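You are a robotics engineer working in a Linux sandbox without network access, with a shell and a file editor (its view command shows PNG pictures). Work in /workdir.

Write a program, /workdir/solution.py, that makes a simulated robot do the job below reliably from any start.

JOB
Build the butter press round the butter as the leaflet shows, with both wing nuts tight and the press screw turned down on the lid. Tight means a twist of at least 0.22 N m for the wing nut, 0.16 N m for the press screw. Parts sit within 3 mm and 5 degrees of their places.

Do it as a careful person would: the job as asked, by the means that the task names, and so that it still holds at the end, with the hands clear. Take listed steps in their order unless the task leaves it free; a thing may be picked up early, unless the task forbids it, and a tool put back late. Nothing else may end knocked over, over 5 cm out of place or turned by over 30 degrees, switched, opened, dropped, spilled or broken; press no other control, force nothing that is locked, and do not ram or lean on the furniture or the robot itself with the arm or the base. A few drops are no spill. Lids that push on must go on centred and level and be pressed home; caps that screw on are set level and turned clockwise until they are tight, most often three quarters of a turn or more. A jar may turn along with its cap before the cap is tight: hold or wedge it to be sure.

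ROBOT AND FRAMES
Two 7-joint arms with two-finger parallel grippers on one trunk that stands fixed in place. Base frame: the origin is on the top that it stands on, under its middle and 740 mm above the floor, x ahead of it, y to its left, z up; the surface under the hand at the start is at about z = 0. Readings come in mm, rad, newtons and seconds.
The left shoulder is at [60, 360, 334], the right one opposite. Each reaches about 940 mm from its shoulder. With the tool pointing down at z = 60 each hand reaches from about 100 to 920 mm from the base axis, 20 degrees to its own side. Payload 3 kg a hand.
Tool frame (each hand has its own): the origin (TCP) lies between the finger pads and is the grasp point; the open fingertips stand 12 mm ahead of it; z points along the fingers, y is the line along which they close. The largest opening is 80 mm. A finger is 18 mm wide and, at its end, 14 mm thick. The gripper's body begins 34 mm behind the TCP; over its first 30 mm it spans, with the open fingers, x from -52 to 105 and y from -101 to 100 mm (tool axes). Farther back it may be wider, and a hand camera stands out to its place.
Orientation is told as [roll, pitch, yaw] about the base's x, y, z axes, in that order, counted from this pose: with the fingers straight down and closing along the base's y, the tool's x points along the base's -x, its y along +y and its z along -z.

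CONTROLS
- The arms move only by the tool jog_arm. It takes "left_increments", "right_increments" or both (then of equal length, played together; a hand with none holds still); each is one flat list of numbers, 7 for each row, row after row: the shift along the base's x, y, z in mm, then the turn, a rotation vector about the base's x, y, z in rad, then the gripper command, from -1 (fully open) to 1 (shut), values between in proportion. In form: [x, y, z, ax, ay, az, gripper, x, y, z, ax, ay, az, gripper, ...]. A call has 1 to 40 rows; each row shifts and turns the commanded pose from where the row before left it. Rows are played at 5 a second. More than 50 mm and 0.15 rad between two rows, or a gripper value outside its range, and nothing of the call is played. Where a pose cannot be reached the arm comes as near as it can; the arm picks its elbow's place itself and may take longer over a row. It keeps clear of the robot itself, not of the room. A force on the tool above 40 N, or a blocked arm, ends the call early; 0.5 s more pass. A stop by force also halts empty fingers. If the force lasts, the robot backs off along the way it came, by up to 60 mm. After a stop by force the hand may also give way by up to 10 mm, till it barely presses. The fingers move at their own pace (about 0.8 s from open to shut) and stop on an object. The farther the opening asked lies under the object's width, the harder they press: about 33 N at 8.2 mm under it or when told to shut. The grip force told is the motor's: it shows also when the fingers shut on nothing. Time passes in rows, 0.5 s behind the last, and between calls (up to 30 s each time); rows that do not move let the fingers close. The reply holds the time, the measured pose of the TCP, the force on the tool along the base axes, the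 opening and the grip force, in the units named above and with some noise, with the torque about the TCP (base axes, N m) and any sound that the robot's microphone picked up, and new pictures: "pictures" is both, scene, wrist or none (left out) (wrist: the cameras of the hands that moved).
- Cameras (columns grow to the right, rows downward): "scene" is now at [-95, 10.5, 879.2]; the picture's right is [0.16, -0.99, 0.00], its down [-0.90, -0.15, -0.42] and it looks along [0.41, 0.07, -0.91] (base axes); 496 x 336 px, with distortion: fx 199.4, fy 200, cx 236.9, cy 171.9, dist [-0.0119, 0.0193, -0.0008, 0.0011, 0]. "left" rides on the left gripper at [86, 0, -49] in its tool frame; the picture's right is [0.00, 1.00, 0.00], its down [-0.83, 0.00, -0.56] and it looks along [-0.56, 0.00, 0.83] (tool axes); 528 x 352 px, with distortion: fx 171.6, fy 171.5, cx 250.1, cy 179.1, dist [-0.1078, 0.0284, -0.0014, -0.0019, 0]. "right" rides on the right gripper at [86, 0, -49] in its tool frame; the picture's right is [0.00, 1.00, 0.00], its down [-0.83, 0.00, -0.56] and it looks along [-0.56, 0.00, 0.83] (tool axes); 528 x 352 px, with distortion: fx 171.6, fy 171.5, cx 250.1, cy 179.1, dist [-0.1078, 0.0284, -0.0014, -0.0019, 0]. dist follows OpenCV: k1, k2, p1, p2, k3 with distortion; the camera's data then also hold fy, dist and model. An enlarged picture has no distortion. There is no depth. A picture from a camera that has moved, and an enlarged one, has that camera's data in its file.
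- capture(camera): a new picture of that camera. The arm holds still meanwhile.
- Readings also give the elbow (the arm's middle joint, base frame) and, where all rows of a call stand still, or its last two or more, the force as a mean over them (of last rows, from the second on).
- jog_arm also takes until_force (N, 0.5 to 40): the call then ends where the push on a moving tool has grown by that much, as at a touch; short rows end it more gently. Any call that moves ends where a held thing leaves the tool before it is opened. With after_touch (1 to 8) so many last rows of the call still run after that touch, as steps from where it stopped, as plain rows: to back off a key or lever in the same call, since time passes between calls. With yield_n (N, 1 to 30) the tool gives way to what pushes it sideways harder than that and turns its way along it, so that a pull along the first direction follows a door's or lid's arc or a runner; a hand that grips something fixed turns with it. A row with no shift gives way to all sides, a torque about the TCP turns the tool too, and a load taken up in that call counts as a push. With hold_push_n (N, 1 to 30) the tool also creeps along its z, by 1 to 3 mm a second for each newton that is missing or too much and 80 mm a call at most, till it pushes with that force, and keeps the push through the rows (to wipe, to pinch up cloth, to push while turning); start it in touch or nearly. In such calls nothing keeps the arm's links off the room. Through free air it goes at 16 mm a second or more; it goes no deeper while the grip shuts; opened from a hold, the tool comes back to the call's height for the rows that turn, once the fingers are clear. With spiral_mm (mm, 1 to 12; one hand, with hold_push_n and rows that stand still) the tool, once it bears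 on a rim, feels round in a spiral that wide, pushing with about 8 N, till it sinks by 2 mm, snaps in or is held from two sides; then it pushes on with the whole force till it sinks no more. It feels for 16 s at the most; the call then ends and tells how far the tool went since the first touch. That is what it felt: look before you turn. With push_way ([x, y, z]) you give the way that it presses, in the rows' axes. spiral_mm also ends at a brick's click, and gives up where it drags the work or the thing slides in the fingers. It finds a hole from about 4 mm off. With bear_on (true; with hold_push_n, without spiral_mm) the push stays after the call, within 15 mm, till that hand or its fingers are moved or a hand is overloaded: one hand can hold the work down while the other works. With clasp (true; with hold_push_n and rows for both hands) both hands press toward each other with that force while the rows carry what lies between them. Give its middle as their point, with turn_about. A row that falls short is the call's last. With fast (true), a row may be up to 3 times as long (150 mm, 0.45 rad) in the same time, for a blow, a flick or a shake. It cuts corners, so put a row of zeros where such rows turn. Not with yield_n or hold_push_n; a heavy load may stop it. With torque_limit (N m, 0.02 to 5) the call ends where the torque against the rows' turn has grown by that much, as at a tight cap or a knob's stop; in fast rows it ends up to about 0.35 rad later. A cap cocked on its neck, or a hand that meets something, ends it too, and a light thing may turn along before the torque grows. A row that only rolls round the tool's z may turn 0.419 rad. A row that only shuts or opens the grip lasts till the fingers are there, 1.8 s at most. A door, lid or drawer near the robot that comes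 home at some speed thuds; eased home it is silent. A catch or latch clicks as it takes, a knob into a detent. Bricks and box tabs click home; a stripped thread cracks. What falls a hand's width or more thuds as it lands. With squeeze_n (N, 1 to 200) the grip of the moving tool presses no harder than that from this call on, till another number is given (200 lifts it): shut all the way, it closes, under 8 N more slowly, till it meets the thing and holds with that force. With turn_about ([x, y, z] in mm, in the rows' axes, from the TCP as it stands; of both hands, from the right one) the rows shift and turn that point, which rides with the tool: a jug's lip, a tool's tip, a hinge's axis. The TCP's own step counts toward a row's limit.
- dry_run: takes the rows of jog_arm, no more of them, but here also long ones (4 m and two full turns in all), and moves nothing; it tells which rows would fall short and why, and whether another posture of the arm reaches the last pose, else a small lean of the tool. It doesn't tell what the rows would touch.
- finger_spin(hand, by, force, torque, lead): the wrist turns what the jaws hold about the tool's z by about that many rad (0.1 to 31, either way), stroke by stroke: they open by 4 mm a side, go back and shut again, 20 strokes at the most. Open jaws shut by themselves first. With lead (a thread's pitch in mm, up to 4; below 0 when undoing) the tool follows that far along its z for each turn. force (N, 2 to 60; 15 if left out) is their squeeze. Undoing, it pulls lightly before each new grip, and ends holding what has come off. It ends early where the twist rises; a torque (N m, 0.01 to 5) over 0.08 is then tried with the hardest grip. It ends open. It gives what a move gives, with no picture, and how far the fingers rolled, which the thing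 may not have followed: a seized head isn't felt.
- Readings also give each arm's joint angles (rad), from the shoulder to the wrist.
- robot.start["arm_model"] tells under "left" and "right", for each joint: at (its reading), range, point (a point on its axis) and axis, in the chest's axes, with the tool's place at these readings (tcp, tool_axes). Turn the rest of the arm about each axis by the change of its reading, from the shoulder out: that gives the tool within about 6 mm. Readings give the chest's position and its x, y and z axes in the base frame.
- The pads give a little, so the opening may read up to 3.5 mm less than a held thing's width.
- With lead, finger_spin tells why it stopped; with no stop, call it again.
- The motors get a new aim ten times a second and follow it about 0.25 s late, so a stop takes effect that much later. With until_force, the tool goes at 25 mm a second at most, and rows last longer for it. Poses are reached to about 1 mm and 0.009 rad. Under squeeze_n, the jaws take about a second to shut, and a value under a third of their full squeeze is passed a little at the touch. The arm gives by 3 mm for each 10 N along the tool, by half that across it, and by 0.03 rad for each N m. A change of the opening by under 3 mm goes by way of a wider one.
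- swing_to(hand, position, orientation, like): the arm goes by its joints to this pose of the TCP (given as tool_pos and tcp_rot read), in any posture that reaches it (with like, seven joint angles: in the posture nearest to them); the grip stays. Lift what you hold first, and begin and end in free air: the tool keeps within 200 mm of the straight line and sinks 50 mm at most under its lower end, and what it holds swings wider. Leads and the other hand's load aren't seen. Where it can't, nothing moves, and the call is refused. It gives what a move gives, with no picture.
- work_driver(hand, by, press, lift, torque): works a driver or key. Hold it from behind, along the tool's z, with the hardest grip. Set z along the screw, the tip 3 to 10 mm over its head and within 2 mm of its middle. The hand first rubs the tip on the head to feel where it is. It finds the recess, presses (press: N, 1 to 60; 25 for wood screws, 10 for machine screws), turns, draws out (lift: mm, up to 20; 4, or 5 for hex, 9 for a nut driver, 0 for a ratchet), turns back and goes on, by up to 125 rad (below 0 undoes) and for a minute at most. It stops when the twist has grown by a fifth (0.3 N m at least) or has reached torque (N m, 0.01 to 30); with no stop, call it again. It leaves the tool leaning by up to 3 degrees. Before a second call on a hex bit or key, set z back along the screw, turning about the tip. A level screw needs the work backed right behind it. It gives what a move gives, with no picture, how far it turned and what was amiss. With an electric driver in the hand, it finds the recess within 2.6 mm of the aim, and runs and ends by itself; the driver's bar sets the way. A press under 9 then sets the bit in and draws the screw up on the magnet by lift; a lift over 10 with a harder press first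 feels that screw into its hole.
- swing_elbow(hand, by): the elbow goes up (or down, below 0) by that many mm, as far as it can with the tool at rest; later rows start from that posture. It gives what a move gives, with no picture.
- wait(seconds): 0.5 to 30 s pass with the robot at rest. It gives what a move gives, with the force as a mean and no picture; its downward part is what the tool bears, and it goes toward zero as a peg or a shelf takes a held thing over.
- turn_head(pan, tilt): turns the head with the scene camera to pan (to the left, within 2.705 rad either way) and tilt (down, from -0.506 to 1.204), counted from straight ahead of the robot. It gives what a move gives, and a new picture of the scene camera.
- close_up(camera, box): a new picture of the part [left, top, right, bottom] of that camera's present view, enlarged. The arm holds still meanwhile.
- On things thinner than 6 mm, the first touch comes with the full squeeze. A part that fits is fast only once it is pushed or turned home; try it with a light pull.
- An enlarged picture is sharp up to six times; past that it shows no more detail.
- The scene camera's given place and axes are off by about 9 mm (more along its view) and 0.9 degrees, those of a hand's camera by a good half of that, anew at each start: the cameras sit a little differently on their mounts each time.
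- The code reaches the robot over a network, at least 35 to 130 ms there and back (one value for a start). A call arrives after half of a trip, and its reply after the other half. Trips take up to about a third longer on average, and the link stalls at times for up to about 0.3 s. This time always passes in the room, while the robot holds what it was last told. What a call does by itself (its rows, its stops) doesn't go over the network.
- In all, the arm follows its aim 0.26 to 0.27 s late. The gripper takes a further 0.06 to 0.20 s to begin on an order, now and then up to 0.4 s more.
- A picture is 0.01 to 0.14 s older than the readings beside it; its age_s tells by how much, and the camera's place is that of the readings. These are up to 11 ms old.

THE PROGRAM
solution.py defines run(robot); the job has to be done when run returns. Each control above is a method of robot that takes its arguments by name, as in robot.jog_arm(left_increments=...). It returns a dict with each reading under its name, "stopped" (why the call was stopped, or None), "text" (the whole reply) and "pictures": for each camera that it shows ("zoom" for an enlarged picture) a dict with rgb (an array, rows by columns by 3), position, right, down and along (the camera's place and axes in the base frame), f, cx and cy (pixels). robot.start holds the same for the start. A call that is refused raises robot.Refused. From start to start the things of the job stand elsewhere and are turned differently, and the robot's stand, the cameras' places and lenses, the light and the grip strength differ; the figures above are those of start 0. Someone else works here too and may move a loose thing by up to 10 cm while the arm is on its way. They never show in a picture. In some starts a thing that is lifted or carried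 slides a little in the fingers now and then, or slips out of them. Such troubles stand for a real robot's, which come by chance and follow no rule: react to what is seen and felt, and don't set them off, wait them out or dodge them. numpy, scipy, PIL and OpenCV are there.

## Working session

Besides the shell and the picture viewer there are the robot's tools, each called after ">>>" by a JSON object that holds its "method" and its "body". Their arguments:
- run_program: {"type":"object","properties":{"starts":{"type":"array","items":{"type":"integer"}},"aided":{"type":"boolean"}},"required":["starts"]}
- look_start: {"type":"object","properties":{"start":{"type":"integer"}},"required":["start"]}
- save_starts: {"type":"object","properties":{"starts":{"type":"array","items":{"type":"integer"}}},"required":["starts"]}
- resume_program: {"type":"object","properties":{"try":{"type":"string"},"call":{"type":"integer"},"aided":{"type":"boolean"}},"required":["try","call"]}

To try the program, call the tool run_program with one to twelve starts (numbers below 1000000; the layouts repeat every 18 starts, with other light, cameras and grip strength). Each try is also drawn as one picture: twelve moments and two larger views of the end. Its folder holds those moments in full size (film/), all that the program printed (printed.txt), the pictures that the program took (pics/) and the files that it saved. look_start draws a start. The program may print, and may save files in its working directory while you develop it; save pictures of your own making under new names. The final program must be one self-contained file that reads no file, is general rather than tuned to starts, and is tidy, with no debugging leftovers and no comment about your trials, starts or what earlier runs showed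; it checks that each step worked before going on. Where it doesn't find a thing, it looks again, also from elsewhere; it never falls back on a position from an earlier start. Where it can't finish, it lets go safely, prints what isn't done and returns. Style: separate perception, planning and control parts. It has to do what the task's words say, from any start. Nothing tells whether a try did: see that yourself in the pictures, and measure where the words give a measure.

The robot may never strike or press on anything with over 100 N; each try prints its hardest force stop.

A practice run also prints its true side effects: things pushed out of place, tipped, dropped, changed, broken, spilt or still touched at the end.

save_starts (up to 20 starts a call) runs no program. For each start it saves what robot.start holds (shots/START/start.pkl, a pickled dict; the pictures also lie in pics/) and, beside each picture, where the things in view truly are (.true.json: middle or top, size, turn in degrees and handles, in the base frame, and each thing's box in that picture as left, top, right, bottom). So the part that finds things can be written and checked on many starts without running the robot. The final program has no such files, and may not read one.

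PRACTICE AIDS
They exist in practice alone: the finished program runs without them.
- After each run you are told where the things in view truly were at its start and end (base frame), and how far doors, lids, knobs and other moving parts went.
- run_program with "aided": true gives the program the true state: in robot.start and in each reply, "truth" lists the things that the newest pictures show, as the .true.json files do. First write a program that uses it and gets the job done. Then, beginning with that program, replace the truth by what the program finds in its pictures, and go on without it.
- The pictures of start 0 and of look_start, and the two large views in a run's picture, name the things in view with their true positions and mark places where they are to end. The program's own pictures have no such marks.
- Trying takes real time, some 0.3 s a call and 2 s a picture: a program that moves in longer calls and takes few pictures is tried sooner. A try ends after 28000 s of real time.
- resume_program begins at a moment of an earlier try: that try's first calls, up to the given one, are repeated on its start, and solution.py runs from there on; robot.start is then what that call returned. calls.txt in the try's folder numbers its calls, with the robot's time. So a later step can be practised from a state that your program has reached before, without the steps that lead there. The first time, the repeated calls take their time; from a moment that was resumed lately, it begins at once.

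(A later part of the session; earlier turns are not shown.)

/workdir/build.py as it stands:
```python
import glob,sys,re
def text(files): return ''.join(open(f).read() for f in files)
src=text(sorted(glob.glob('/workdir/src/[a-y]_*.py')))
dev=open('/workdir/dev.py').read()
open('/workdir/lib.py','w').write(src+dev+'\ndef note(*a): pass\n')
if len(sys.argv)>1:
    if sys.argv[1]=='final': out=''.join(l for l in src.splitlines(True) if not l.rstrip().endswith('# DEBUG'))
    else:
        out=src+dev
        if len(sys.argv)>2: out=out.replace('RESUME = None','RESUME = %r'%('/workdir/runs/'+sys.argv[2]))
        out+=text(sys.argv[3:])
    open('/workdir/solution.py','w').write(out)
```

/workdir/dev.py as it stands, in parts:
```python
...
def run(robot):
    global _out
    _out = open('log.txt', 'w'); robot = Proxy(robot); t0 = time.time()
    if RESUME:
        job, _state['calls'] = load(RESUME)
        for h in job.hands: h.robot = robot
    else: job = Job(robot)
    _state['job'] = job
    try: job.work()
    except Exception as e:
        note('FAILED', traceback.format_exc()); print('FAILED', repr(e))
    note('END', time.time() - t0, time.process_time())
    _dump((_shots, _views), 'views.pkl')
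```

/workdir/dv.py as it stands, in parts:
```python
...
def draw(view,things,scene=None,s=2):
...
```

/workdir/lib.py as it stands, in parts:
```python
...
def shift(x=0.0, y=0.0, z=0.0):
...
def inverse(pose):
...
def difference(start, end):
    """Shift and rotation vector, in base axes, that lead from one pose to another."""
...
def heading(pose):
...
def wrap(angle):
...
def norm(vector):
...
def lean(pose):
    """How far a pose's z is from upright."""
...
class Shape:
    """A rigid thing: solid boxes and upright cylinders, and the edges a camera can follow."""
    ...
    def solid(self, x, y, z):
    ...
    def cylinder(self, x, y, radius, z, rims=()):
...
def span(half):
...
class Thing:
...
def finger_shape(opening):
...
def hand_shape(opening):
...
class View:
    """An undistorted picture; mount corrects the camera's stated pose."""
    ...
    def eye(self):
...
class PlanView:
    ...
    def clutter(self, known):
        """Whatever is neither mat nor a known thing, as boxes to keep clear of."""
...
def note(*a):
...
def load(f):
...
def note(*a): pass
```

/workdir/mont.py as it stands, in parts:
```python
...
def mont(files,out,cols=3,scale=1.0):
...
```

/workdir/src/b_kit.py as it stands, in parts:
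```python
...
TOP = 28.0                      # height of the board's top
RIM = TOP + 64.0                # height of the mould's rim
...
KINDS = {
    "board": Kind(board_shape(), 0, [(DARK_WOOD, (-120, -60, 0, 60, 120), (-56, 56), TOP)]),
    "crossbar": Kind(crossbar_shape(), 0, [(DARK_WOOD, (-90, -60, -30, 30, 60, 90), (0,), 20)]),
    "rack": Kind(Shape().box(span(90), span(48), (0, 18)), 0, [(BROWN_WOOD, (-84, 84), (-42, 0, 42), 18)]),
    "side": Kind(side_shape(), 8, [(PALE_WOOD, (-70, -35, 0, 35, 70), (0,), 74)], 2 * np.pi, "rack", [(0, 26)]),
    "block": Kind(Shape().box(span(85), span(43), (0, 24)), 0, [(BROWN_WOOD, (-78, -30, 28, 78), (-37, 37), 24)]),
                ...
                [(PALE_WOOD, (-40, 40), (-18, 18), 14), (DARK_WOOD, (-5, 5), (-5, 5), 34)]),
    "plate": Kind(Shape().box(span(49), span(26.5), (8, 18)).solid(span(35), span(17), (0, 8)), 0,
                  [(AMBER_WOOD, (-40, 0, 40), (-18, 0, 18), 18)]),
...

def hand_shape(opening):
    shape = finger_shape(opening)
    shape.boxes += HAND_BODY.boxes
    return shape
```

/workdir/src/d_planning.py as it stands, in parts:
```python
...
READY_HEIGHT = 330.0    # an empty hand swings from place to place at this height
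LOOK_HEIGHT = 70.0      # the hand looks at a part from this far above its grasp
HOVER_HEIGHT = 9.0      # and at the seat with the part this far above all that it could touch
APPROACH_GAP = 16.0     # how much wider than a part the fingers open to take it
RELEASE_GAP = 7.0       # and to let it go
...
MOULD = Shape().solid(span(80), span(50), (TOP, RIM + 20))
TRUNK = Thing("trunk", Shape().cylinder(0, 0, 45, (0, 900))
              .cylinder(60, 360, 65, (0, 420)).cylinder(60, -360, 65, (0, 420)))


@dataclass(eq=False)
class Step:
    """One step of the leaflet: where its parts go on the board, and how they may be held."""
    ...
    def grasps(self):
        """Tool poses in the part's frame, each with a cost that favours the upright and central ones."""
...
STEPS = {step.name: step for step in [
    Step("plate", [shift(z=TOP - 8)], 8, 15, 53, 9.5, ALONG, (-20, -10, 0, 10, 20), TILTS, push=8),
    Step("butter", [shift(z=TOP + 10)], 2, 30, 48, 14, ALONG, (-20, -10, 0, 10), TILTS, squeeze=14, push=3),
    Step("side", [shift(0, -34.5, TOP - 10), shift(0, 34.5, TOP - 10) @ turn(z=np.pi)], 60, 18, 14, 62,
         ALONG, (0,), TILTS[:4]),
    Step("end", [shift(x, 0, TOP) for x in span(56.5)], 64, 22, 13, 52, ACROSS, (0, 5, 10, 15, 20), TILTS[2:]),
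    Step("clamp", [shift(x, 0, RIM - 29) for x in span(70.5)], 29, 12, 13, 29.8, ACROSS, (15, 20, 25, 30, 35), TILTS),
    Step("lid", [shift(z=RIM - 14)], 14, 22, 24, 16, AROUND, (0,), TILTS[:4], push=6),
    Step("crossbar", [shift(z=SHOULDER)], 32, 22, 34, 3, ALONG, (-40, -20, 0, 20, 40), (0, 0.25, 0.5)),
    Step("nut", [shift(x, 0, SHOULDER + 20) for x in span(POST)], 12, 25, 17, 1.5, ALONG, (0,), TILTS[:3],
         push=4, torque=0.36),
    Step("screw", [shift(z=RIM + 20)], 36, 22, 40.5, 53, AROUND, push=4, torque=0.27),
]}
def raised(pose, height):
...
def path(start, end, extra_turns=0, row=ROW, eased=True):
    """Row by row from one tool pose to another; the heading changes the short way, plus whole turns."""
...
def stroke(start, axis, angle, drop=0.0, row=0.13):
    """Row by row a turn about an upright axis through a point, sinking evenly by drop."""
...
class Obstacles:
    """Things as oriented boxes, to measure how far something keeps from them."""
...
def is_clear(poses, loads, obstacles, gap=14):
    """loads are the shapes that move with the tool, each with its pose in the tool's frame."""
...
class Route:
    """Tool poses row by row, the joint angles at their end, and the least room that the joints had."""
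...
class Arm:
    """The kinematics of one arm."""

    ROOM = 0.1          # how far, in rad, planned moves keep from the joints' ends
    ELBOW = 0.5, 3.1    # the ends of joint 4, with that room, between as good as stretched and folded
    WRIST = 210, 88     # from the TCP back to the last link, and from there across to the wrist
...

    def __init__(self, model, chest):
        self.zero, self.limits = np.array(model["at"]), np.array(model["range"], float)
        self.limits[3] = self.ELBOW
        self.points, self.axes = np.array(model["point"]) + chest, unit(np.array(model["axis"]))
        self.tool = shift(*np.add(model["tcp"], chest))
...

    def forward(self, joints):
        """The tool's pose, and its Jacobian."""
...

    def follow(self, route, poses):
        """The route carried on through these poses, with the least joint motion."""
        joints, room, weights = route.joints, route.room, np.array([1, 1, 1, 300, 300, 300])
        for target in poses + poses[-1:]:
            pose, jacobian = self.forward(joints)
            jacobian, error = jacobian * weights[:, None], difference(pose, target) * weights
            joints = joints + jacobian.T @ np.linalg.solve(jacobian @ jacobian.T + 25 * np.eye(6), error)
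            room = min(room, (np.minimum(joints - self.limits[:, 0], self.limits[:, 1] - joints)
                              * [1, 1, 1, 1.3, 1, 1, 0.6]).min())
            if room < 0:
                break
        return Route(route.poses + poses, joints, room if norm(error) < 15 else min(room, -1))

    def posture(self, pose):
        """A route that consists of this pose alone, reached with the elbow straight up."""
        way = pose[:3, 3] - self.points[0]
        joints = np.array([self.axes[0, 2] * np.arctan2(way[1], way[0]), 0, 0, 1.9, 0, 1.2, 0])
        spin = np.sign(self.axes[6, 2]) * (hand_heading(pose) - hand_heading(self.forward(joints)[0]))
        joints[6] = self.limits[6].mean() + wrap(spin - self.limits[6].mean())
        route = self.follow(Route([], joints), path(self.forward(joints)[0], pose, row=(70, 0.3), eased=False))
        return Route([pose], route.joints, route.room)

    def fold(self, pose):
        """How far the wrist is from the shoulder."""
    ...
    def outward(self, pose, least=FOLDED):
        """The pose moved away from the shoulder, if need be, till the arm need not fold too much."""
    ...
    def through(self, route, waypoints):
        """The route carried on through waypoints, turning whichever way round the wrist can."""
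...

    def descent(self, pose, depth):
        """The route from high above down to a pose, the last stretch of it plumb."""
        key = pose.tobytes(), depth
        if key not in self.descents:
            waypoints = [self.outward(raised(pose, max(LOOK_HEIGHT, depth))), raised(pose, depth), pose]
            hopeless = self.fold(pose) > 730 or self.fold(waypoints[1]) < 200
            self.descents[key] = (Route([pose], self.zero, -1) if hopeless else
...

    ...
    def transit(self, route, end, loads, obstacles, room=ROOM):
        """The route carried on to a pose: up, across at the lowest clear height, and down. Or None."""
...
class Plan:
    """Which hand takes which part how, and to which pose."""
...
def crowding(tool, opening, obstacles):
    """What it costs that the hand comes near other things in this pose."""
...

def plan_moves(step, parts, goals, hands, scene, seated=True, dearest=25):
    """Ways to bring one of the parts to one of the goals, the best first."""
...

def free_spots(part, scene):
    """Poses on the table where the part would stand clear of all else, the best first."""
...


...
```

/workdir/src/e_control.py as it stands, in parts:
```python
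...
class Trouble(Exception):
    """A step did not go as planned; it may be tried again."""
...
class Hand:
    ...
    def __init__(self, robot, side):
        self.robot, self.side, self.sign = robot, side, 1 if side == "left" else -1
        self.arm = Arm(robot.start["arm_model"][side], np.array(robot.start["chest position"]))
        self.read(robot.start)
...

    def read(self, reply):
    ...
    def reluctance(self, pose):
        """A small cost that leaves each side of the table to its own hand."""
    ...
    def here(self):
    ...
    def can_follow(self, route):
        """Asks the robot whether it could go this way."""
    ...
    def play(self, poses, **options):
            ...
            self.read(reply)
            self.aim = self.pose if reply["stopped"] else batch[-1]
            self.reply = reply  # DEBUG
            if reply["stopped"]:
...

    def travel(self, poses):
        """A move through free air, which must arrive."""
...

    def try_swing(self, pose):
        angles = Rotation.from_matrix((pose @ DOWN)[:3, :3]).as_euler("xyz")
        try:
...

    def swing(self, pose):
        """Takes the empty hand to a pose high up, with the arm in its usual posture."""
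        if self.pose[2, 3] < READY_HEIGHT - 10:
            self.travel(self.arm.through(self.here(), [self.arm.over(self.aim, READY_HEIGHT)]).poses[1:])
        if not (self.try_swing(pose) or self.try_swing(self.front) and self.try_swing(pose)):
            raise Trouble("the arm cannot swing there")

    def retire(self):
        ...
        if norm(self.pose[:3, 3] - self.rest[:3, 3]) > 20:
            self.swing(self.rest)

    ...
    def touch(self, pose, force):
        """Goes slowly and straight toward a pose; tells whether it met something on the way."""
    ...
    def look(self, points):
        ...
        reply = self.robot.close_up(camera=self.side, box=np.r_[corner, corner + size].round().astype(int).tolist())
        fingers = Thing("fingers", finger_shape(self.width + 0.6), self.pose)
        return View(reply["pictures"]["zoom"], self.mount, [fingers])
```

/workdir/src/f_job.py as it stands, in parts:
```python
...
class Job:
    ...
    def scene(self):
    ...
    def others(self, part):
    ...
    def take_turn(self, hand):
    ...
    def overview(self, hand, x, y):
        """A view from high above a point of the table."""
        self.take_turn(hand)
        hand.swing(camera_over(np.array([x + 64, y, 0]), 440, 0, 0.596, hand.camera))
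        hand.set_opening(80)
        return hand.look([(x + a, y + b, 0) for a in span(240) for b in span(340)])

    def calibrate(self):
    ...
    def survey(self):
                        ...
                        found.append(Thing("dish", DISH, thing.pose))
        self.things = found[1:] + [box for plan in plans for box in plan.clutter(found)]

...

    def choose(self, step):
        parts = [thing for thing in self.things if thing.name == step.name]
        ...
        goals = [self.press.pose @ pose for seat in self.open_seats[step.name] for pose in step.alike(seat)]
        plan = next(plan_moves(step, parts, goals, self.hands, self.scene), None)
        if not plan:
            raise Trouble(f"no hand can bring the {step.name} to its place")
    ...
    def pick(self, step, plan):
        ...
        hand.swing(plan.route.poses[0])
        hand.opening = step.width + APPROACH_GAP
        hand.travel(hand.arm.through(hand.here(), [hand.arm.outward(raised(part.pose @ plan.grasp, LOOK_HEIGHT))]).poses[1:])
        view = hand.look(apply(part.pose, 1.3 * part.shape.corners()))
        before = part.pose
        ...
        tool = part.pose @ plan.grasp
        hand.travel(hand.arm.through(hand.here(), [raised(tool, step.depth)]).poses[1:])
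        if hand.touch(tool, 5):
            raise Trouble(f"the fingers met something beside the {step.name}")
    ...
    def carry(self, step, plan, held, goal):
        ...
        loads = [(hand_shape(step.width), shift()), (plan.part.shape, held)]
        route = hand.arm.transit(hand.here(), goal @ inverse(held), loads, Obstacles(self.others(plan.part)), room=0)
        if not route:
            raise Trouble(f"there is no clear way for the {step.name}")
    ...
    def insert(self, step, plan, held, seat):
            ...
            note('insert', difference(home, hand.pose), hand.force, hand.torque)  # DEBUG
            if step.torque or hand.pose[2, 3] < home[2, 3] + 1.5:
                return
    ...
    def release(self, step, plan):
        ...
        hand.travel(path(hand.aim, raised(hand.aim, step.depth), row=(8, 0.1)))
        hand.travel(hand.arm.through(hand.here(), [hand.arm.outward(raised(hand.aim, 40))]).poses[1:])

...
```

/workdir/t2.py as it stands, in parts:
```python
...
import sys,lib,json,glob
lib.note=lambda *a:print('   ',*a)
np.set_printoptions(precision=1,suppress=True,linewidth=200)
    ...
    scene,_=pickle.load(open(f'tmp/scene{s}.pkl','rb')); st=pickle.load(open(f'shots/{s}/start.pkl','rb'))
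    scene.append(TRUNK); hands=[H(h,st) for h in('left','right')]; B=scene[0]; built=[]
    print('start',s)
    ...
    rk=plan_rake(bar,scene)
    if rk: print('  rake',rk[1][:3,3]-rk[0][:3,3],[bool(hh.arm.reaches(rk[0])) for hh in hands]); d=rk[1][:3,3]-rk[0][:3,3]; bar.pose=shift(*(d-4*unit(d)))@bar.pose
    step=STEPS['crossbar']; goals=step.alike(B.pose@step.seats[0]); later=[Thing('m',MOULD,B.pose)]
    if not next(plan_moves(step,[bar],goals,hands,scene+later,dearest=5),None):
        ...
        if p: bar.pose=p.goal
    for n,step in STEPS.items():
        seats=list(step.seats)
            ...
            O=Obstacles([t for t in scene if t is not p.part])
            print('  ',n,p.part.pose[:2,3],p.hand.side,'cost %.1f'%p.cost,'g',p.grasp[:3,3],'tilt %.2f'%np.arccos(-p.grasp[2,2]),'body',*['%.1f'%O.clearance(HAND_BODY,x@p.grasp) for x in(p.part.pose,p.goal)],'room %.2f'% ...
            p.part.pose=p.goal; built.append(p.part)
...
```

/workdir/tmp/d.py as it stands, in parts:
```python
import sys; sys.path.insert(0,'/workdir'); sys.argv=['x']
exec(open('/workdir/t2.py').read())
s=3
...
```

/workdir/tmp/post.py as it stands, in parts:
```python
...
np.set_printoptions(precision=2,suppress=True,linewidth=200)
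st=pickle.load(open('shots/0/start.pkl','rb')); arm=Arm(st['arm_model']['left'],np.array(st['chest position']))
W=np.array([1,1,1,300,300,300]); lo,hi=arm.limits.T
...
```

>>> {"method": "run_program", "body": {"starts": [8], "aided": true}}

```text
start 8: the program ran to its end; ended at 77 s after 34 calls; force stops 0; side effects: none; picture: runs/009_start8/film.png
truly, at the start (base frame, mm): press board middle [328.0, 73.0, 79.0], turned -94.0 degrees; pattern plate middle [160.0, 188.0, 9.0], turned -97.0 degrees; butter block middle [320.0, 437.0, 24.0], turned -69.0 degrees; long mould side middle [437.0, 345.0, 45.0], turned -86.0 degrees; short mould end middle [453.0, -178.0, 40.0], turned -87.0 degrees; brass clamp middle [191.0, -117.0, 18.0], turned -70.0 degrees; long mould side middle [489.0, 349.0, 45.0], turned -86.0 degrees; short mould end middle [457.0, -237.0, 40.0], turned -87.0 degrees; brass clamp middle [330.0, -115.0, 18.0], turned -101.0 degrees; pressing lid middle [334.0, -201.0, 17.0], turned -93.0 degrees; crossbar middle [476.0, -2.0, 11.0], turned -77.0 degrees; wing nut middle [144.0, -248.0, 11.0], turned -66.0 degrees; wing nut middle [244.0, -320.0, 11.0], turned -121.0 degrees; press screw middle [460.0, -295.0, 44.0], turned -87.0 degrees; grooved block middle [463.0, 347.0, 9.0], turned -86.0 degrees; leaflet middle [638.0, 70.0, 133.0], turned -90.0 degrees
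truly, at the end (base frame, mm): press board middle [328.0, 73.0, 79.0], turned -94.0 degrees; pattern plate middle [160.0, 188.0, 9.0], turned -97.0 degrees; butter block middle [320.0, 437.0, 24.0], turned -69.0 degrees; long mould side middle [437.0, 345.0, 45.0], turned -86.0 degrees; short mould end middle [453.0, -178.0, 40.0], turned -87.0 degrees; brass clamp middle [191.0, -117.0, 18.0], turned -70.0 degrees; long mould side middle [489.0, 349.0, 45.0], turned -86.0 degrees; short mould end middle [457.0, -237.0, 40.0], turned -87.0 degrees; brass clamp middle [330.0, -115.0, 18.0], turned -101.0 degrees; pressing lid middle [334.0, -201.0, 17.0], turned -93.0 degrees; crossbar middle [476.0, -2.0, 11.0], turned -77.0 degrees; wing nut middle [144.0, -248.0, 11.0], turned -66.0 degrees; wing nut middle [244.0, -320.0, 11.0], turned -121.0 degrees; press screw middle [460.0, -295.0, 44.0], turned -87.0 degrees; holding block middle [457.0, -237.0, 12.0], turned -87.0 degrees
FAILED Trouble('the arm cannot swing there')
```

```bash
cd /workdir && ./lg 009
```

```text
  19   41.4 calibrated [0.86 0.80 0.84 0.85 0.78 0.84] [[0.66 3.1 7.9](2 -4 6) [-1.68 0.96 2.30](-3 -6 14)] <board [328.2 74.1 -0.00] 85.8 err [0.16 1.06 -0.00] -0.2 t0>
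  24   49.0 swing right [-0.27 -0.98 0.17](2 2 -1) [0.14 -0.00 -0.13 -0.00 -0.01 -0.00 0.01]
  30   57.8 CHECKPOINT
  30   57.8 plan plate right 2.31 [20.0 0.00 21.5] 0.00 0.96
  32   73.6 refused right [199.3 -730.5 420.1] [162.2 209.4 330.0]
  34   76.6 refused right [480.5 -299.3 399.3] [162.2 209.4 330.0]
  34   76.6 FAILED Traceback (most recent call last):
  File "solution.py", line 1436, in run
    try: job.work()
         ~~~~~~~~^^
  File "solution.py", line 1361, in work
    self.fit_part(step)
    ~~~~~~~~~~~~~^^^^^^
  File "solution.py", line 1341, in fit_part
    held = self.pick(step, plan)
  File "solution.py", line 1246, in pick
    hand.swing(plan.route.poses[0])
    ~~~~~~~~~~^^^^^^^^^^^^^^^^^^^^^
  File "solution.py", line 1113, in swing
    raise Trouble("the arm cannot swing there")
<run_path>.Trouble: the arm cannot swing there

  34   76.6 END 85.9 16.7
```

```bash
cd /workdir && python - <<'EOF'
import pickle
st=pickle.load(open('shots/0/start.pkl','rb')); print(st['arm_model']['left']['range'])
p='src/d_planning.py'; s=open(p).read()

a=s.index("    def follow(self, route, poses):"); b=s.index("    def posture(self, pose):")
s=s[:a]+'''    def follow(self, route, poses):
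        """The route carried on through these poses with the least joint motion; joints rest at their ends."""
        joints, room, weights = route.joints, route.room, np.array([1, 1, 1, 300, 300, 300])
        for target in poses + poses[-1:]:
            pose, jacobian = self.forward(joints)
            jacobian, error = jacobian * weights[:, None], difference(pose, target) * weights
            step, free = np.zeros(7), np.ones(7, bool)
            for _ in range(2):
                part = jacobian * free
                wish = joints + step + part.T @ np.linalg.solve(part @ part.T + 25 * np.eye(6), error - jacobian @ step)
                step, free = wish.clip(*self.limits.T) - joints, wish == wish.clip(*self.limits.T)
                if free.all():
                    break
            joints = joints + step
            room = min(room, (np.abs(self.limits.T - joints).min(0) * [1, 1, 1, 2, 1, 1, 0.6]).min())
            if norm(error - jacobian @ step) > 3 or np.abs(step).max() > 0.6:
                return Route(route.poses + poses, joints, -1)
        return Route(route.poses + poses, joints, room)

'''+s[b:]
s=s.replace('''    ELBOW = 0.5, 3.1    # the ends of joint 4, with that room, between as good as stretched and folded''','''    STRETCHED = 0.55    # joint 4 when the arm is as good as straight''')
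s=s.replace("self.limits[3] = self.ELBOW","self.limits[3, 0] = self.STRETCHED")
s=s.replace("ROOM = 0.1          # how far, in rad, planned moves keep from the joints' ends","ROOM = 0.1          # how far, in rad, moves should keep from the joints' ends")

a=s.index("    def descent(self, pose, depth):"); b=s.index("@dataclass\nclass Plan:")
s=s[:a]+'''    def ready(self, pose):
        """High above a pose, but well in front of the trunk and the shoulders."""
        return self.over(shift(max(300 - pose[0, 3], 0)) @ pose, READY_HEIGHT)

    def descent(self, pose, depth):
        """The route from high above down to a pose, the last stretch of it plumb."""
        key = pose.tobytes(), depth
        if key not in self.descents:
            look = self.outward(raised(pose, max(LOOK_HEIGHT, depth)))
            waypoints = [self.over(pose, max(look[2, 3], 210)), look, raised(pose, depth), pose]
            hopeless = self.fold(pose) > 735 or self.fold(raised(pose, depth)) < 180
            self.descents[key] = (Route([pose], self.zero, -1) if hopeless else
                                  self.through(self.posture(self.ready(pose)), waypoints))
        return self.descents[key]

    def reaches(self, pose, depth=30):
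        return self.descent(pose, depth).room >= 0

    def transits(self, route, end, loads, obstacles):
        """The route carried on to a pose in several ways: up, across at a clear height, and down."""
        start = route.poses[-1]
        lowest = max(start[2, 3], end[2, 3])
        for by_middle in False, True:
            levels = (level for level in np.arange(lowest, max(lowest, 340) + 1, 20)
                      if is_clear(self.crossing(start, end, level, by_middle, row=(50, 0.6)), loads, obstacles))
            for level in itertools.islice(levels, 3):
                over = self.crossing(start, end, level, by_middle, row=(np.inf, np.inf))
                climb = self.through(route, over[:1])
                across = self.through(climb, over[1:])
                whole = self.through(across, [end])
                stretches = ((whole.poses[len(route.poses):len(climb.poses)], 1),
                             (whole.poses[len(climb.poses):len(across.poses):2], 10),
                             (whole.poses[len(across.poses):], 1))
                if whole.room >= 0 and all(is_clear(poses, loads, obstacles, gap) for poses, gap in stretches):
                    yield whole

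    def crossing(self, start, end, level, by_middle, row):
        """Poses on a level way from above one pose to above another; the hand may turn over the table's middle."""
        over = [self.over(start, level), self.over(end, level)]
        if by_middle:
            over[1:1] = [shift(400, 0, level) @ shift(*-pose[:3, 3]) @ pose for pose in over]
        return over[:1] + [pose for a, b in zip(over, over[1:]) for pose in path(a, b, row=row, eased=False)]


'''+s[b:]

a=s.index("def plan_moves("); b=s.index("def free_spots(")
s=s[:a]+'''def plan_route(step, plan, entry, obstacles):
    """The whole way of a plan from the ready pose to the part's goal, or None."""
    arm, pick, place = plan.hand.arm, plan.part.pose @ plan.grasp, plan.goal @ plan.grasp
    if not (arm.reaches(pick, step.depth) and arm.reaches(place, entry + HOVER_HEIGHT)):
        return None
    route = arm.descent(pick, step.depth)
    if not is_clear(route.poses[::2], [(hand_shape(step.width + APPROACH_GAP), shift())], obstacles, gap=-0.5):
        return None
    loads = [(hand_shape(step.width), shift()), (plan.part.shape, inverse(plan.grasp))]
    route = arm.through(route, [raised(pick, step.depth)])
    for route in arm.transits(route, raised(place, entry + HOVER_HEIGHT), loads, obstacles):
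        route = arm.through(route, [place])
        if entry and step.torque:
            route = arm.follow(route, stroke(place, plan.goal[:3, 3], -np.pi - 0.2))
        return route if route.room >= 0 else None
    return None


def plan_moves(step, parts, goals, hands, scene, seated=True, dearest=25):
    """Ways to bring one of the parts to one of the goals, the best first."""
    plans, obstacles = [], {part: Obstacles([thing for thing in scene if thing is not part]) for part in parts}
    for part, (cost, grasp) in itertools.product(parts, step.grasps()):
        cost += crowding(part.pose @ grasp, step.width + APPROACH_GAP, obstacles[part])
        for goal in goals if cost < dearest else []:
            total = cost + crowding(goal @ grasp, step.width + RELEASE_GAP, obstacles[part])
            total += abs(wrap(heading(goal) - heading(part.pose))) / 6
            plans += [Plan(total + hand.reluctance(part.pose), hand, part, grasp, goal) for hand in hands]
    while plans:
        plan = min(plans, key=lambda plan: plan.cost)
        plans.remove(plan)
        if plan.cost > dearest:
            return
        if plan.route:
            yield plan
            continue
        plan.route = plan_route(step, plan, step.entry if seated else 0, obstacles[plan.part])
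        if plan.route:
            plan.cost += 4 * max(1 - plan.route.room / Arm.ROOM, 0) + max(len(plan.route.poses) - 70, 0) / 40
            plans.append(plan)


'''+s[b:]
s=s.replace("@dataclass\nclass Plan:","@dataclass(eq=False)\nclass Plan:")
s=s.replace('''TRUNK = Thing("trunk", Shape().cylinder(0, 0, 45, (0, 900))
              .cylinder(60, 360, 65, (0, 420)).cylinder(60, -360, 65, (0, 420)))''','''TRUNK = Thing("trunk", Shape().cylinder(0, 0, 40, (0, 900))
              .cylinder(60, 360, 52, (0, 420)).cylinder(60, -360, 52, (0, 420)))
ARM_FEET = Thing("feet", Shape().solid((-100, 140), (260, 460), (0, 60)).solid((-100, 140), (-460, -260), (0, 60)))''')
s=s.replace("(-40, -20, 0, 20, 40), (0, 0.25, 0.5))","range(-90, 91, 15), (0, 0.25, 0.5))")
open(p,'w').write(s)

p='src/e_control.py'; s=open(p).read()
s=s.replace('''        if not (self.try_swing(pose) or self.try_swing(self.front) and self.try_swing(pose)):
            raise Trouble("the arm cannot swing there")
''','''        return self.try_swing(pose) or self.try_swing(self.front) and self.try_swing(pose)
''')
s=s.replace('"""Takes the empty hand to a pose high up, with the arm in its usual posture."""','"""Takes the empty hand to a pose high up, with the arm in its usual posture; tells whether it could."""')
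s=s.replace("[self.arm.over(self.aim, READY_HEIGHT)]","[self.arm.over(self.aim, max(self.aim[2, 3], 210)), self.arm.ready(self.aim)]")
s=s.replace('''            self.swing(self.rest)''','''            self.swing(self.rest)''')
open(p,'w').write(s)

p='src/f_job.py'; s=open(p).read()
s=s.replace("plan.clutter(found)]","plan.clutter(found + [ARM_FEET])]")
s=s.replace('''        plan = next(plan_moves(step, parts, goals, self.hands, self.scene), None)
''','''        plan = self.get_ready(plan_moves(step, parts, goals, self.hands, self.scene))
''')
s=s.replace('''    def choose(self, step):''','''    def get_ready(self, plans):
        """The first plan that the robot finds within its reach, with the hand swung to its beginning."""
        refused = []
        for plan in plans:
            posture = plan.hand, plan.part, plan.grasp[:3, :3].round(2).tolist()
            if refused.count(posture) < 2:
                self.take_turn(plan.hand)
                if plan.hand.swing(plan.route.poses[0]) and plan.hand.can_follow(plan.route):
                    return plan
                refused.append(posture)
                note('  no', plan.part.name, plan.hand.side, plan.cost, plan.grasp[:3, 3], lean(plan.grasp), plan.route.room)  # DEBUG
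        return None

    def choose(self, step):''')
s=s.replace('''        self.take_turn(hand)
        hand.swing(plan.route.poses[0])
        hand.opening = step.width + APPROACH_GAP
        hand.travel(hand.arm.through(hand.here(), [hand.arm.outward(raised(part.pose @ plan.grasp, LOOK_HEIGHT))]).poses[1:])
''','''        hand.opening = step.width + APPROACH_GAP
        hand.go_by(*hand.arm.way_down(part.pose @ plan.grasp, step.depth)[:2])
''')
s=s.replace("hand.travel(hand.arm.through(hand.here(), [raised(tool, step.depth)]).poses[1:])","hand.go_by(raised(tool, step.depth))")
s=s.replace("hand.travel(hand.arm.through(hand.here(), [hand.arm.outward(raised(hand.aim, 40))]).poses[1:])","hand.go_by(hand.arm.outward(raised(hand.aim, 40)))")
s=s.replace('''        route = hand.arm.transit(hand.here(), goal @ inverse(held), loads, Obstacles(self.others(plan.part)), room=0)
''','''        routes = hand.arm.transits(hand.here(), goal @ inverse(held), loads, Obstacles(self.others(plan.part)))
        route = next(filter(hand.can_follow, routes), None)
''')
open(p,'w').write(s)

p='src/d_planning.py'; s=open(p).read()
s=s.replace('''    def descent(self, pose, depth):
        """The route from high above down to a pose, the last stretch of it plumb."""
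''','''    def way_down(self, pose, depth):
        """Waypoints from the ready pose: above all things, where the hand looks, and plumb down to the pose."""
        look = self.outward(raised(pose, max(LOOK_HEIGHT, depth)))
        return [self.over(pose, max(look[2, 3], 210)), look, raised(pose, depth), pose]

    def descent(self, pose, depth):
''')
s=s.replace('''            look = self.outward(raised(pose, max(LOOK_HEIGHT, depth)))
            waypoints = [self.over(pose, max(look[2, 3], 210)), look, raised(pose, depth), pose]
            hopeless''','''            hopeless''')
s=s.replace("self.through(self.posture(self.ready(pose)), waypoints))","self.through(self.posture(self.ready(pose)), self.way_down(pose, depth)))")
open(p,'w').write(s)
p='src/e_control.py'; s=open(p).read()
s=s.replace('''    def try_swing(self, pose):''','''    def go_by(self, *waypoints):
        """Goes through waypoints, bending round the shoulder and turning the way that the wrist can."""
        self.travel(self.arm.through(self.here(), waypoints).poses[1:] or [self.aim])

    def try_swing(self, pose):''')
s=s.replace("self.travel(self.arm.through(self.here(), [self.arm.over(self.aim, max(self.aim[2, 3], 210)), self.arm.ready(self.aim)]).poses[1:])","self.go_by(self.arm.over(self.aim, max(self.aim[2, 3], 210)), self.arm.ready(self.aim))")
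open(p,'w').write(s)
EOF
python build.py dev; python - <<'EOF'
s=open('/workdir/t2.py').read()
s=s.replace("scene.append(TRUNK);","scene=[t for t in scene if not(t.name=='clutter' and t.pose[0,3]<140 and abs(abs(t.pose[1,3])-360)<60)]; scene.append(TRUNK);")
a=s.index("    step=STEPS['crossbar']"); b=s.index("    for n,step in")
s=s[:a]+s[b:]
s=s.replace("print('  ',n,p.part","(p.cost>4.5 or n=='crossbar') and print('  ',n,p.part")
s=s.replace("print('  rake'","0 and print('  rake'").replace("lib.note=lambda *a:print('   ',*a)","")
open('/workdir/t2.py','w').write(s)
EOF
(OMP_NUM_THREADS=1 python t2.py 1 2 3 4 5 6 > tmp/o1 2>&1 & OMP_NUM_THREADS=1 python t2.py 7 8 12 13 16 17 > tmp/o2 2>&1; wait); cat tmp/o1 tmp/o2 | cut -c1-150
```

```text
[[-2.86234, 2.86234], [-1.72788, 1.72788], [-2.86234, 2.86234], [0.10472, 3.03687], [-2.86234, 2.86234], [-0.57596, 3.12414], [-3.64774, 2.07694]]
start 1
   butter [296.3 458.6] left cost 4.5 g [10.   0.  28.3] tilt 0.30 body 22.4 12.7 room 0.00 rows 70 t 2.3
   clamp [ 280.6 -141.3] left cost 7.7 g [ 0.  35.  45.1] tilt 0.60 body 7.3 17.5 room 0.92 rows 71 t 0.6
   crossbar [448.5  72.2] left cost -0.1 g [ 0.  0. 15.] tilt 0.00 body 11.9 17.0 room 0.56 rows 32 t 0.5
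start 2
   RELAY butter [240.9 462.1] ('left', array([540., 500.])) 6.198756217956543
   clamp [ 185.7 -157.7] right cost 5.1 g [  0.  -25.   44.1] tilt 0.30 body 9.9 7.6 room 0.13 rows 36 t 0.4
   crossbar [431.5 100.4] left cost 0.8 g [ 0.  0. 17.] tilt 0.25 body 11.5 45.1 room 0.77 rows 32 t 0.4
   nut [ 327.2 -359.2] left cost 5.2 g [ 0.   0.  13.5] tilt 0.00 body 26.0 35.5 room 0.00 rows 71 t 14.3
start 3
   butter [277.  466.3] left cost 5.5 g [-10.    0.   28.9] tilt 0.45 body 37.9 13.0 room 0.00 rows 72 t 2.6
   crossbar [437.5  61.7] left cost 9.4 g [-90.   0.  17.] tilt 0.25 body 8.7 14.0 room 1.11 rows 30 t 0.2
start 4
   plate [202.9 274.7] right cost 5.9 g [10.   0.  21.5] tilt 0.00 body 14.5 5.0 room 0.90 rows 40 t 0.4
   crossbar [452.5  53. ] right cost 13.5 g [-75.   0.  17.] tilt 0.25 body 3.2 26.6 room 1.05 rows 32 t 0.2
start 5
   crossbar [438.   94.5] right cost 8.4 g [90.  0. 17.] tilt 0.25 body 17.6 14.0 room 0.85 rows 31 t 0.2
   RELAY nut [ 215.3 -337.1] None 8.409633874893188
   nut NONE [array([ 215.3, -337.1])] 8.4
start 6
   clamp [ 273.1 -125.3] left cost 11.1 g [ 0.  35.  45.1] tilt 0.60 body 3.8 17.5 room 0.96 rows 79 t 0.7
   RELAY crossbar [427.1  60.2] None 8.709947109222412
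   crossbar NONE [array([427.1,  60.2])] 8.7
start 7
   RELAY butter [227.7 475.7] ('left', array([220., 360.])) 6.394792318344116
   RELAY crossbar [447.5  36.9] None 9.137872219085693
   crossbar NONE [array([447.5,  36.9])] 9.1
start 8
   butter [320.7 438.5] left cost 5.2 g [10.   0.  28.3] tilt 0.30 body 46.3 12.7 room 0.00 rows 97 t 2.5
   crossbar [451.7  -6.9] right cost 9.0 g [-30.   0.  15.] tilt 0.00 body 2.8 17.0 room 0.88 rows 32 t 1.5
   RELAY nut [ 142.8 -247.3] None 12.167133331298828
   nut NONE [array([ 142.8, -247.3])] 12.2
start 12
   RELAY butter [238.6 475.5] ('left', array([440., 500.])) 6.923306703567505
   crossbar [443.5  82. ] left cost -0.2 g [ 0.  0. 15.] tilt 0.00 body 11.7 17.0 room 0.37 rows 32 t 0.9
   nut [ 339.9 -353.9] right cost 7.1 g [ 0.   0.  14.8] tilt 0.15 body 11.9 35.9 room 0.00 rows 96 t 14.1
start 13
   RELAY crossbar [445.5  39.6] None 9.677839040756226
   crossbar NONE [array([445.5,  39.6])] 9.7
start 16
   crossbar [431.6  19.4] right cost 7.6 g [75.  0. 17.] tilt 0.25 body 10.0 12.5 room 1.02 rows 33 t 0.3
   RELAY nut [ 246.7 -256.6] None 93.44411063194275
   nut NONE [array([ 246.7, -256.6])] 93.4
start 17
   RELAY plate [194.3 290.8] ('right', array([200., 300.])) 7.273602724075317
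   RELAY crossbar [442.2 110.8] None 8.134159088134766
   crossbar NONE [array([442.2, 110.8])] 8.1
   RELAY nut [ 221.7 -328.3] None 64.69684791564941
   nut NONE [array([ 221.7, -328.3])] 64.7
```

>>> {"method": "run_program", "body": {"starts": [5], "aided": true}}

```text
start 5: the program ran to its end; ended at 106 s after 52 calls; force stops 0; side effects: press plate is still touched; picture: runs/010_start5/film.png
truly, at the start (base frame, mm): press board middle [309.0, 49.0, 79.0], turned -75.0 degrees; pattern plate middle [319.0, 280.0, 9.0], turned -92.0 degrees; butter block middle [275.0, 438.0, 24.0], turned -127.0 degrees; long mould side middle [427.0, 372.0, 45.0], turned -79.0 degrees; short mould end middle [473.0, -170.0, 40.0], turned -99.0 degrees; brass clamp middle [259.0, -121.0, 18.0], turned -84.0 degrees; long mould side middle [478.0, 381.0, 45.0], turned -79.0 degrees; short mould end middle [463.0, -229.0, 40.0], turned -99.0 degrees; brass clamp middle [290.0, -185.0, 18.0], turned -95.0 degrees; pressing lid middle [325.0, -303.0, 17.0], turned -76.0 degrees; crossbar middle [462.0, 98.0, 11.0], turned -83.0 degrees; wing nut middle [201.0, -203.0, 11.0], turned -86.0 degrees; wing nut middle [215.0, -337.0, 11.0], turned -104.0 degrees; press screw middle [454.0, -286.0, 44.0], turned -99.0 degrees; grooved block middle [453.0, 376.0, 9.0], turned -79.0 degrees; leaflet middle [633.0, 65.0, 133.0], turned -90.0 degrees
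truly, at the end (base frame, mm): press board middle [309.0, 49.0, 79.0], turned -75.0 degrees; pattern plate middle [310.0, 50.0, 31.0], turned -75.0 degrees; butter block middle [275.0, 438.0, 24.0], turned -127.0 degrees; long mould side middle [427.0, 372.0, 45.0], turned -79.0 degrees; short mould end middle [473.0, -170.0, 40.0], turned -99.0 degrees; brass clamp middle [259.0, -121.0, 18.0], turned -84.0 degrees; long mould side middle [478.0, 381.0, 45.0], turned -79.0 degrees; short mould end middle [463.0, -229.0, 40.0], turned -99.0 degrees; brass clamp middle [290.0, -185.0, 18.0], turned -95.0 degrees; pressing lid middle [325.0, -303.0, 17.0], turned -76.0 degrees; crossbar middle [462.0, 98.0, 11.0], turned -83.0 degrees; wing nut middle [201.0, -203.0, 11.0], turned -86.0 degrees; wing nut middle [215.0, -337.0, 11.0], turned -104.0 degrees; press screw middle [454.0, -286.0, 44.0], turned -99.0 degrees; leaflet middle [633.0, 65.0, 133.0], turned -90.0 degrees; holding block middle [463.0, -229.0, 12.0], turned -99.0 degrees
FAILED Trouble('the plate does not go in')
```

```bash
cd /workdir && ./lg 010
```

```text
  19   40.8 calibrated [0.83 0.86 0.86 0.84 0.84 0.85] [[-0.02 3.0 -14.8](1 -3 -3) [-2.76 0.41 -5.6](9 -0 -7)] <board [309.3 49.0 -0.00] 104.5 err [0.29 -0.02 -0.00] -0.5 t0>
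  24   48.5 swing right [-0.85 -1.06 0.08](-0 -1 3) [0.15 0.00 -0.15 -0.00 -0.01 -0.00 0.01]
  30   57.0 CHECKPOINT
  32   80.4 dry ok
  32   80.4 plan plate left 3.3 [0.00 0.00 23.8] 0.30 0.04
  34   83.2 close look 0.86 [0.53 0.14 -0.00](0 0 -9) <plate [319.2 279.8 -0.00] 87.5 err [0.23 -0.17 -0.00] -0.5 t0> v34
  37   87.8 gripped 52.0 [2.03 -1.57 0.57](5 -5 -1) [0.20 -0.50 0.40] [0.01 -0.01 0.01]
  38   89.1 lifted 52.0 [-0.20 -0.60 -1.50] [-0.02 0.01 0.00]
  39   89.1 dry ok
  41   94.5 sight 0.49 [0.67 0.27 0.13](0 0 -1) 0.91 [0.29 0.69 0.08](-4 2 2) v41 <plate [308.8 47.7 36.6] 104.1 err [0.78 -0.26 -0.37] 0.1 t1> <board [310.0 49.3 0.13] 104.4 err [0.96 0.24 0.13] -0.6 t0>
  42   95.7 trim [1.15 1.41 -5.6](7 -1 5) [-0.85 -0.39 -0.32](-4 5 -6)
  43   96.6 trim [-0.85 -0.39 -0.32](-4 5 -6) [-0.05 -0.39 -0.22](-4 -3 3)
  44   97.6 trim [-0.05 -0.39 -0.22](-4 -3 3) [-0.05 -0.39 -0.22](-4 -3 3)
  45   99.1 stop stopped in row 5 (left hand): the force on the tool changed by as much as was asked; the c [308.9 50.8 45.3] [-0.20 -2.80 0.10] [-0.02 0.00 0.03]
  46  100.0 insert [-0.25 0.49 2.12](2 2 -3) [0.50 -2.30 0.10] [-0.02 -0.04 0.03]
  47  101.1 stop stopped in row 3 (left hand): the force on the tool changed by as much as was asked; the c [308.9 50.8 45.2] [-0.60 -1.30 -1.20] [-0.04 -0.04 0.02]
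  48  102.1 insert [-0.15 0.59 2.22](-2 1 1) [0.60 -3.4 -1.10] [-0.06 0.00 0.01]
  49  103.1 stop stopped in row 2 (left hand): the force on the tool changed by as much as was asked; the c [309.0 50.8 45.2] [0.40 0.50 0.90] [0.10 0.01 -0.01]
  50  104.1 insert [0.25 0.69 2.12](-2 1 -0) [-0.80 -3.6 -1.10] [-0.04 0.01 0.12]
  51  105.1 stop stopped in row 2 (left hand): the force on the tool changed by as much as was asked; the c [309.5 50.7 45.2] [0.30 -0.60 1.00] [0.05 0.01 0.01]
  52  106.0 insert [0.35 0.39 2.02](-0 1 -2) [-0.50 -0.10 0.00] [0.01 0.03 0.00]
  52  106.0 FAILED Traceback (most recent call last):
  File "solution.py", line 1476, in run
    try: job.work()
         ~~~~~~~~^^
  File "solution.py", line 1401, in work
    self.fit_part(step)
    ~~~~~~~~~~~~~^^^^^^
  File "solution.py", line 1384, in fit_part
    self.insert(step, plan, held, seat)
    ~~~~~~~~~~~^^^^^^^^^^^^^^^^^^^^^^^^
  File "solution.py", line 1345, in insert
    raise Trouble(f"the {step.name} does not go in")
<run_path>.Trouble: the plate does not go in

  52  106.0 END 129.6 25.5
```

```bash
cd /workdir && cat > vv.py <<'EOF'
from dv import *
import sys,glob
def views_of(run):
    d=glob.glob(f'/workdir/runs/{run}*')[0]; return load(d+'/views.pkl')
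def mk(shots,n,mount=None):
    s=shots[n]; m=Thing('m',None,s['mount'] if mount is None else mount)
    return View(s['pic'],m,[Thing('f',finger_shape(s['width']+.6),s['pose'])])
if __name__=='__main__':
    shots,views=views_of(sys.argv[1]); ims=[]
    for a in sys.argv[2:]:
        n=int(a.rstrip('r')); rec=[v for v in views if v[1]==n]
        v=mk(shots,n,rec[-1][4] if rec else None)
        if a.endswith('r') or not rec: ims.append(cv2.resize(np.ascontiguousarray(((shots[n]['pic']['rgb'][...,::-1]/255.)**.7*255).astype(np.uint8)),None,fx=1.5,fy=1.5,interpolation=cv2.INTER_CUBIC)); continue
        scene=rec[-1][2]; th=[t for t in scene if any(np.allclose(t.pose,x.pose) for x in rec[-1][3])]
        v.image=(v.image/255)**.7*255
        ims.append(draw(v,th,scene,1.5))
    mont(ims,'tmp/a.png',2 if len(ims)>1 else 1)
EOF
python vv.py 010 34 41 41r
```

```text
(no output)
```

View /workdir/tmp/a.png

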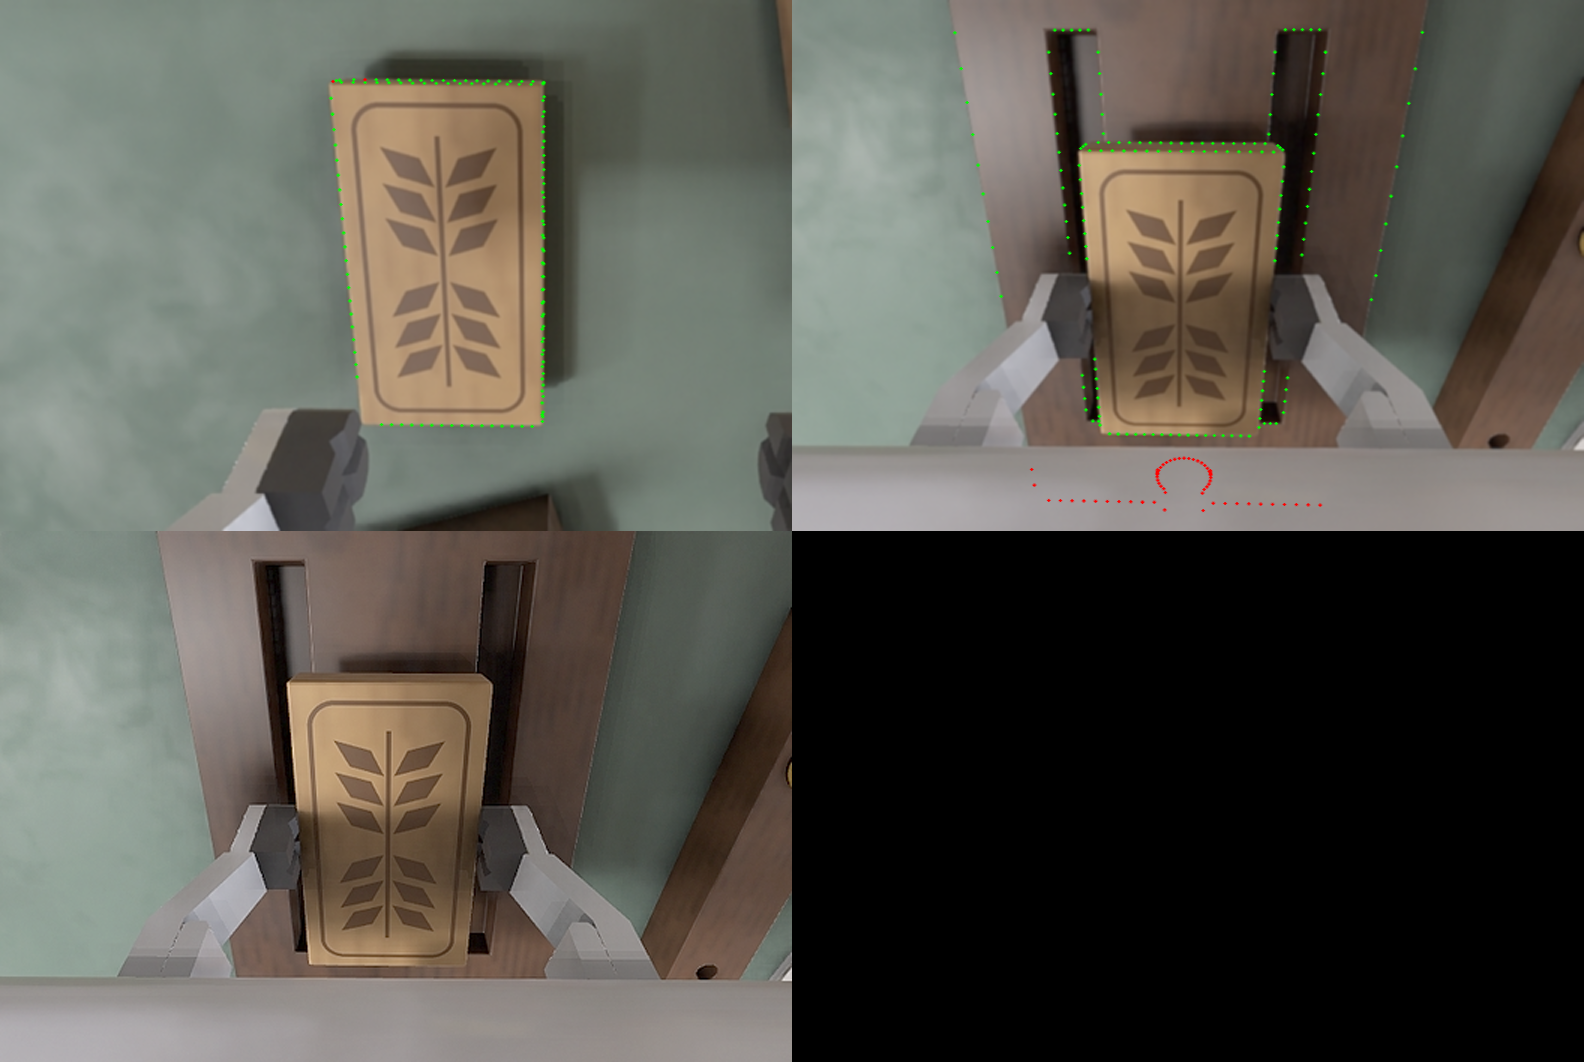

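```bash
cd /workdir && python - <<'EOF'
p='src/d_planning.py'; s=open(p).read()
s=s.replace('Step("plate", [shift(z=TOP - 8)], 8, 15, 53, 9.5,','Step("plate", [shift(z=TOP - 6)], 6, 15, 53, 8.5,')
s=s.replace('[shift(z=TOP + 10)]','[shift(z=TOP + 12)]').replace('[shift(z=RIM - 14)]','[shift(z=RIM - 12)]').replace('[shift(z=RIM + 20)]','[shift(z=RIM + 22)]')
open(p,'w').write(s)
p='src/b_kit.py'; s=open(p).read()
s=s.replace("span(26.5), (8, 18)).solid(span(35), span(17), (0, 8))","span(26.5), (6, 18)).solid(span(35), span(17), (0, 6))")
s=s.replace('''def hand_shape(opening):''','''def visible_hand(opening):
    """What the hand's camera sees of its own hand."""
    return finger_shape(opening + 0.6).solid(span(23), span(101), (-70, -35))


def hand_shape(opening):''')
open(p,'w').write(s)
p='src/e_control.py'; s=open(p).read()
s=s.replace('finger_shape(self.width + 0.6)','visible_hand(self.width)')
s=s.replace('''        self.aim = self.pose
        if np.abs(self.joints''','''        self.aim = self.pose if reply["stopped"] else pose
        if np.abs(self.joints''')
open(p,'w').write(s)
p='src/f_job.py'; s=open(p).read()
s=s.replace("home[2, 3] + 1.5:","home[2, 3] + 3:")
s=s.replace("        if hand.touch(tool, 5):","        note('above', difference(hand.pose, hand.aim))  # DEBUG\n        if hand.touch(tool, 5):")
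open(p,'w').write(s)
p='dev.py'; s=open(p).read()
s=s.replace("        for h in job.hands: h.robot = robot\n","""        for h in job.hands: h.robot = robot
        for n, seats in job.open_seats.items(): seats[:] = [min(STEPS[n].seats, key=lambda x: norm((x - o)[:3, 3])) for o in seats]
        for t in job.things:
            if t.kind: t.kind = KINDS[t.name]; t.shape = t.kind.shape
""")
open(p,'w').write(s)
s=open('vv.py').read().replace("finger_shape(s['width']+.6)","visible_hand(s['width'])"); open('vv.py','w').write(s)
EOF
python build.py dev 010_start5/state30.pkl
```

```text
(no output)
```

>>> {"method": "resume_program", "body": {"try": "010_start5", "call": 30, "aided": true}}

```text
start 5: the program ran to its end; ended at 202 s after 89 calls; force stops 0; side effects: press side0 is still touched; picture: runs/011_start5/film.png
truly, at the start (base frame, mm): press board middle [309.0, 49.0, 79.0], turned -75.0 degrees; pattern plate middle [319.0, 280.0, 9.0], turned -92.0 degrees; butter block middle [275.0, 438.0, 24.0], turned -127.0 degrees; long mould side middle [427.0, 372.0, 45.0], turned -79.0 degrees; short mould end middle [473.0, -170.0, 40.0], turned -99.0 degrees; brass clamp middle [259.0, -121.0, 18.0], turned -84.0 degrees; long mould side middle [478.0, 381.0, 45.0], turned -79.0 degrees; short mould end middle [463.0, -229.0, 40.0], turned -99.0 degrees; brass clamp middle [290.0, -185.0, 18.0], turned -95.0 degrees; pressing lid middle [325.0, -303.0, 17.0], turned -76.0 degrees; crossbar middle [462.0, 98.0, 11.0], turned -83.0 degrees; wing nut middle [201.0, -203.0, 11.0], turned -86.0 degrees; wing nut middle [215.0, -337.0, 11.0], turned -104.0 degrees; press screw middle [454.0, -286.0, 44.0], turned -99.0 degrees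; grooved block middle [453.0, 376.0, 9.0], turned -79.0 degrees; leaflet middle [633.0, 65.0, 133.0], turned -90.0 degrees
truly, at the end (base frame, mm): press board middle [309.0, 49.0, 79.0], turned -75.0 degrees; pattern plate middle [309.0, 50.0, 31.0], turned -75.0 degrees; butter block middle [312.0, 50.0, 60.0], turned 105.0 degrees; long mould side middle [342.0, 62.0, 60.0], turned 105.0 degrees; short mould end middle [473.0, -170.0, 40.0], turned -99.0 degrees; brass clamp middle [259.0, -121.0, 18.0], turned -84.0 degrees; long mould side middle [276.0, 40.0, 55.0], turned -75.0 degrees; short mould end middle [463.0, -229.0, 40.0], turned -99.0 degrees; brass clamp middle [290.0, -185.0, 18.0], turned -95.0 degrees; pressing lid middle [325.0, -303.0, 17.0], turned -76.0 degrees; crossbar middle [462.0, 98.0, 11.0], turned -83.0 degrees; wing nut middle [201.0, -203.0, 11.0], turned -86.0 degrees; wing nut middle [215.0, -337.0, 11.0], turned -104.0 degrees; press screw middle [454.0, -286.0, 44.0], turned -99.0 degrees; leaflet middle [633.0, 65.0, 133.0], turned -90.0 degrees; holding block middle [463.0, -229.0, 12.0], turned -99.0 degrees
FAILED Trouble('the side does not go in')
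```

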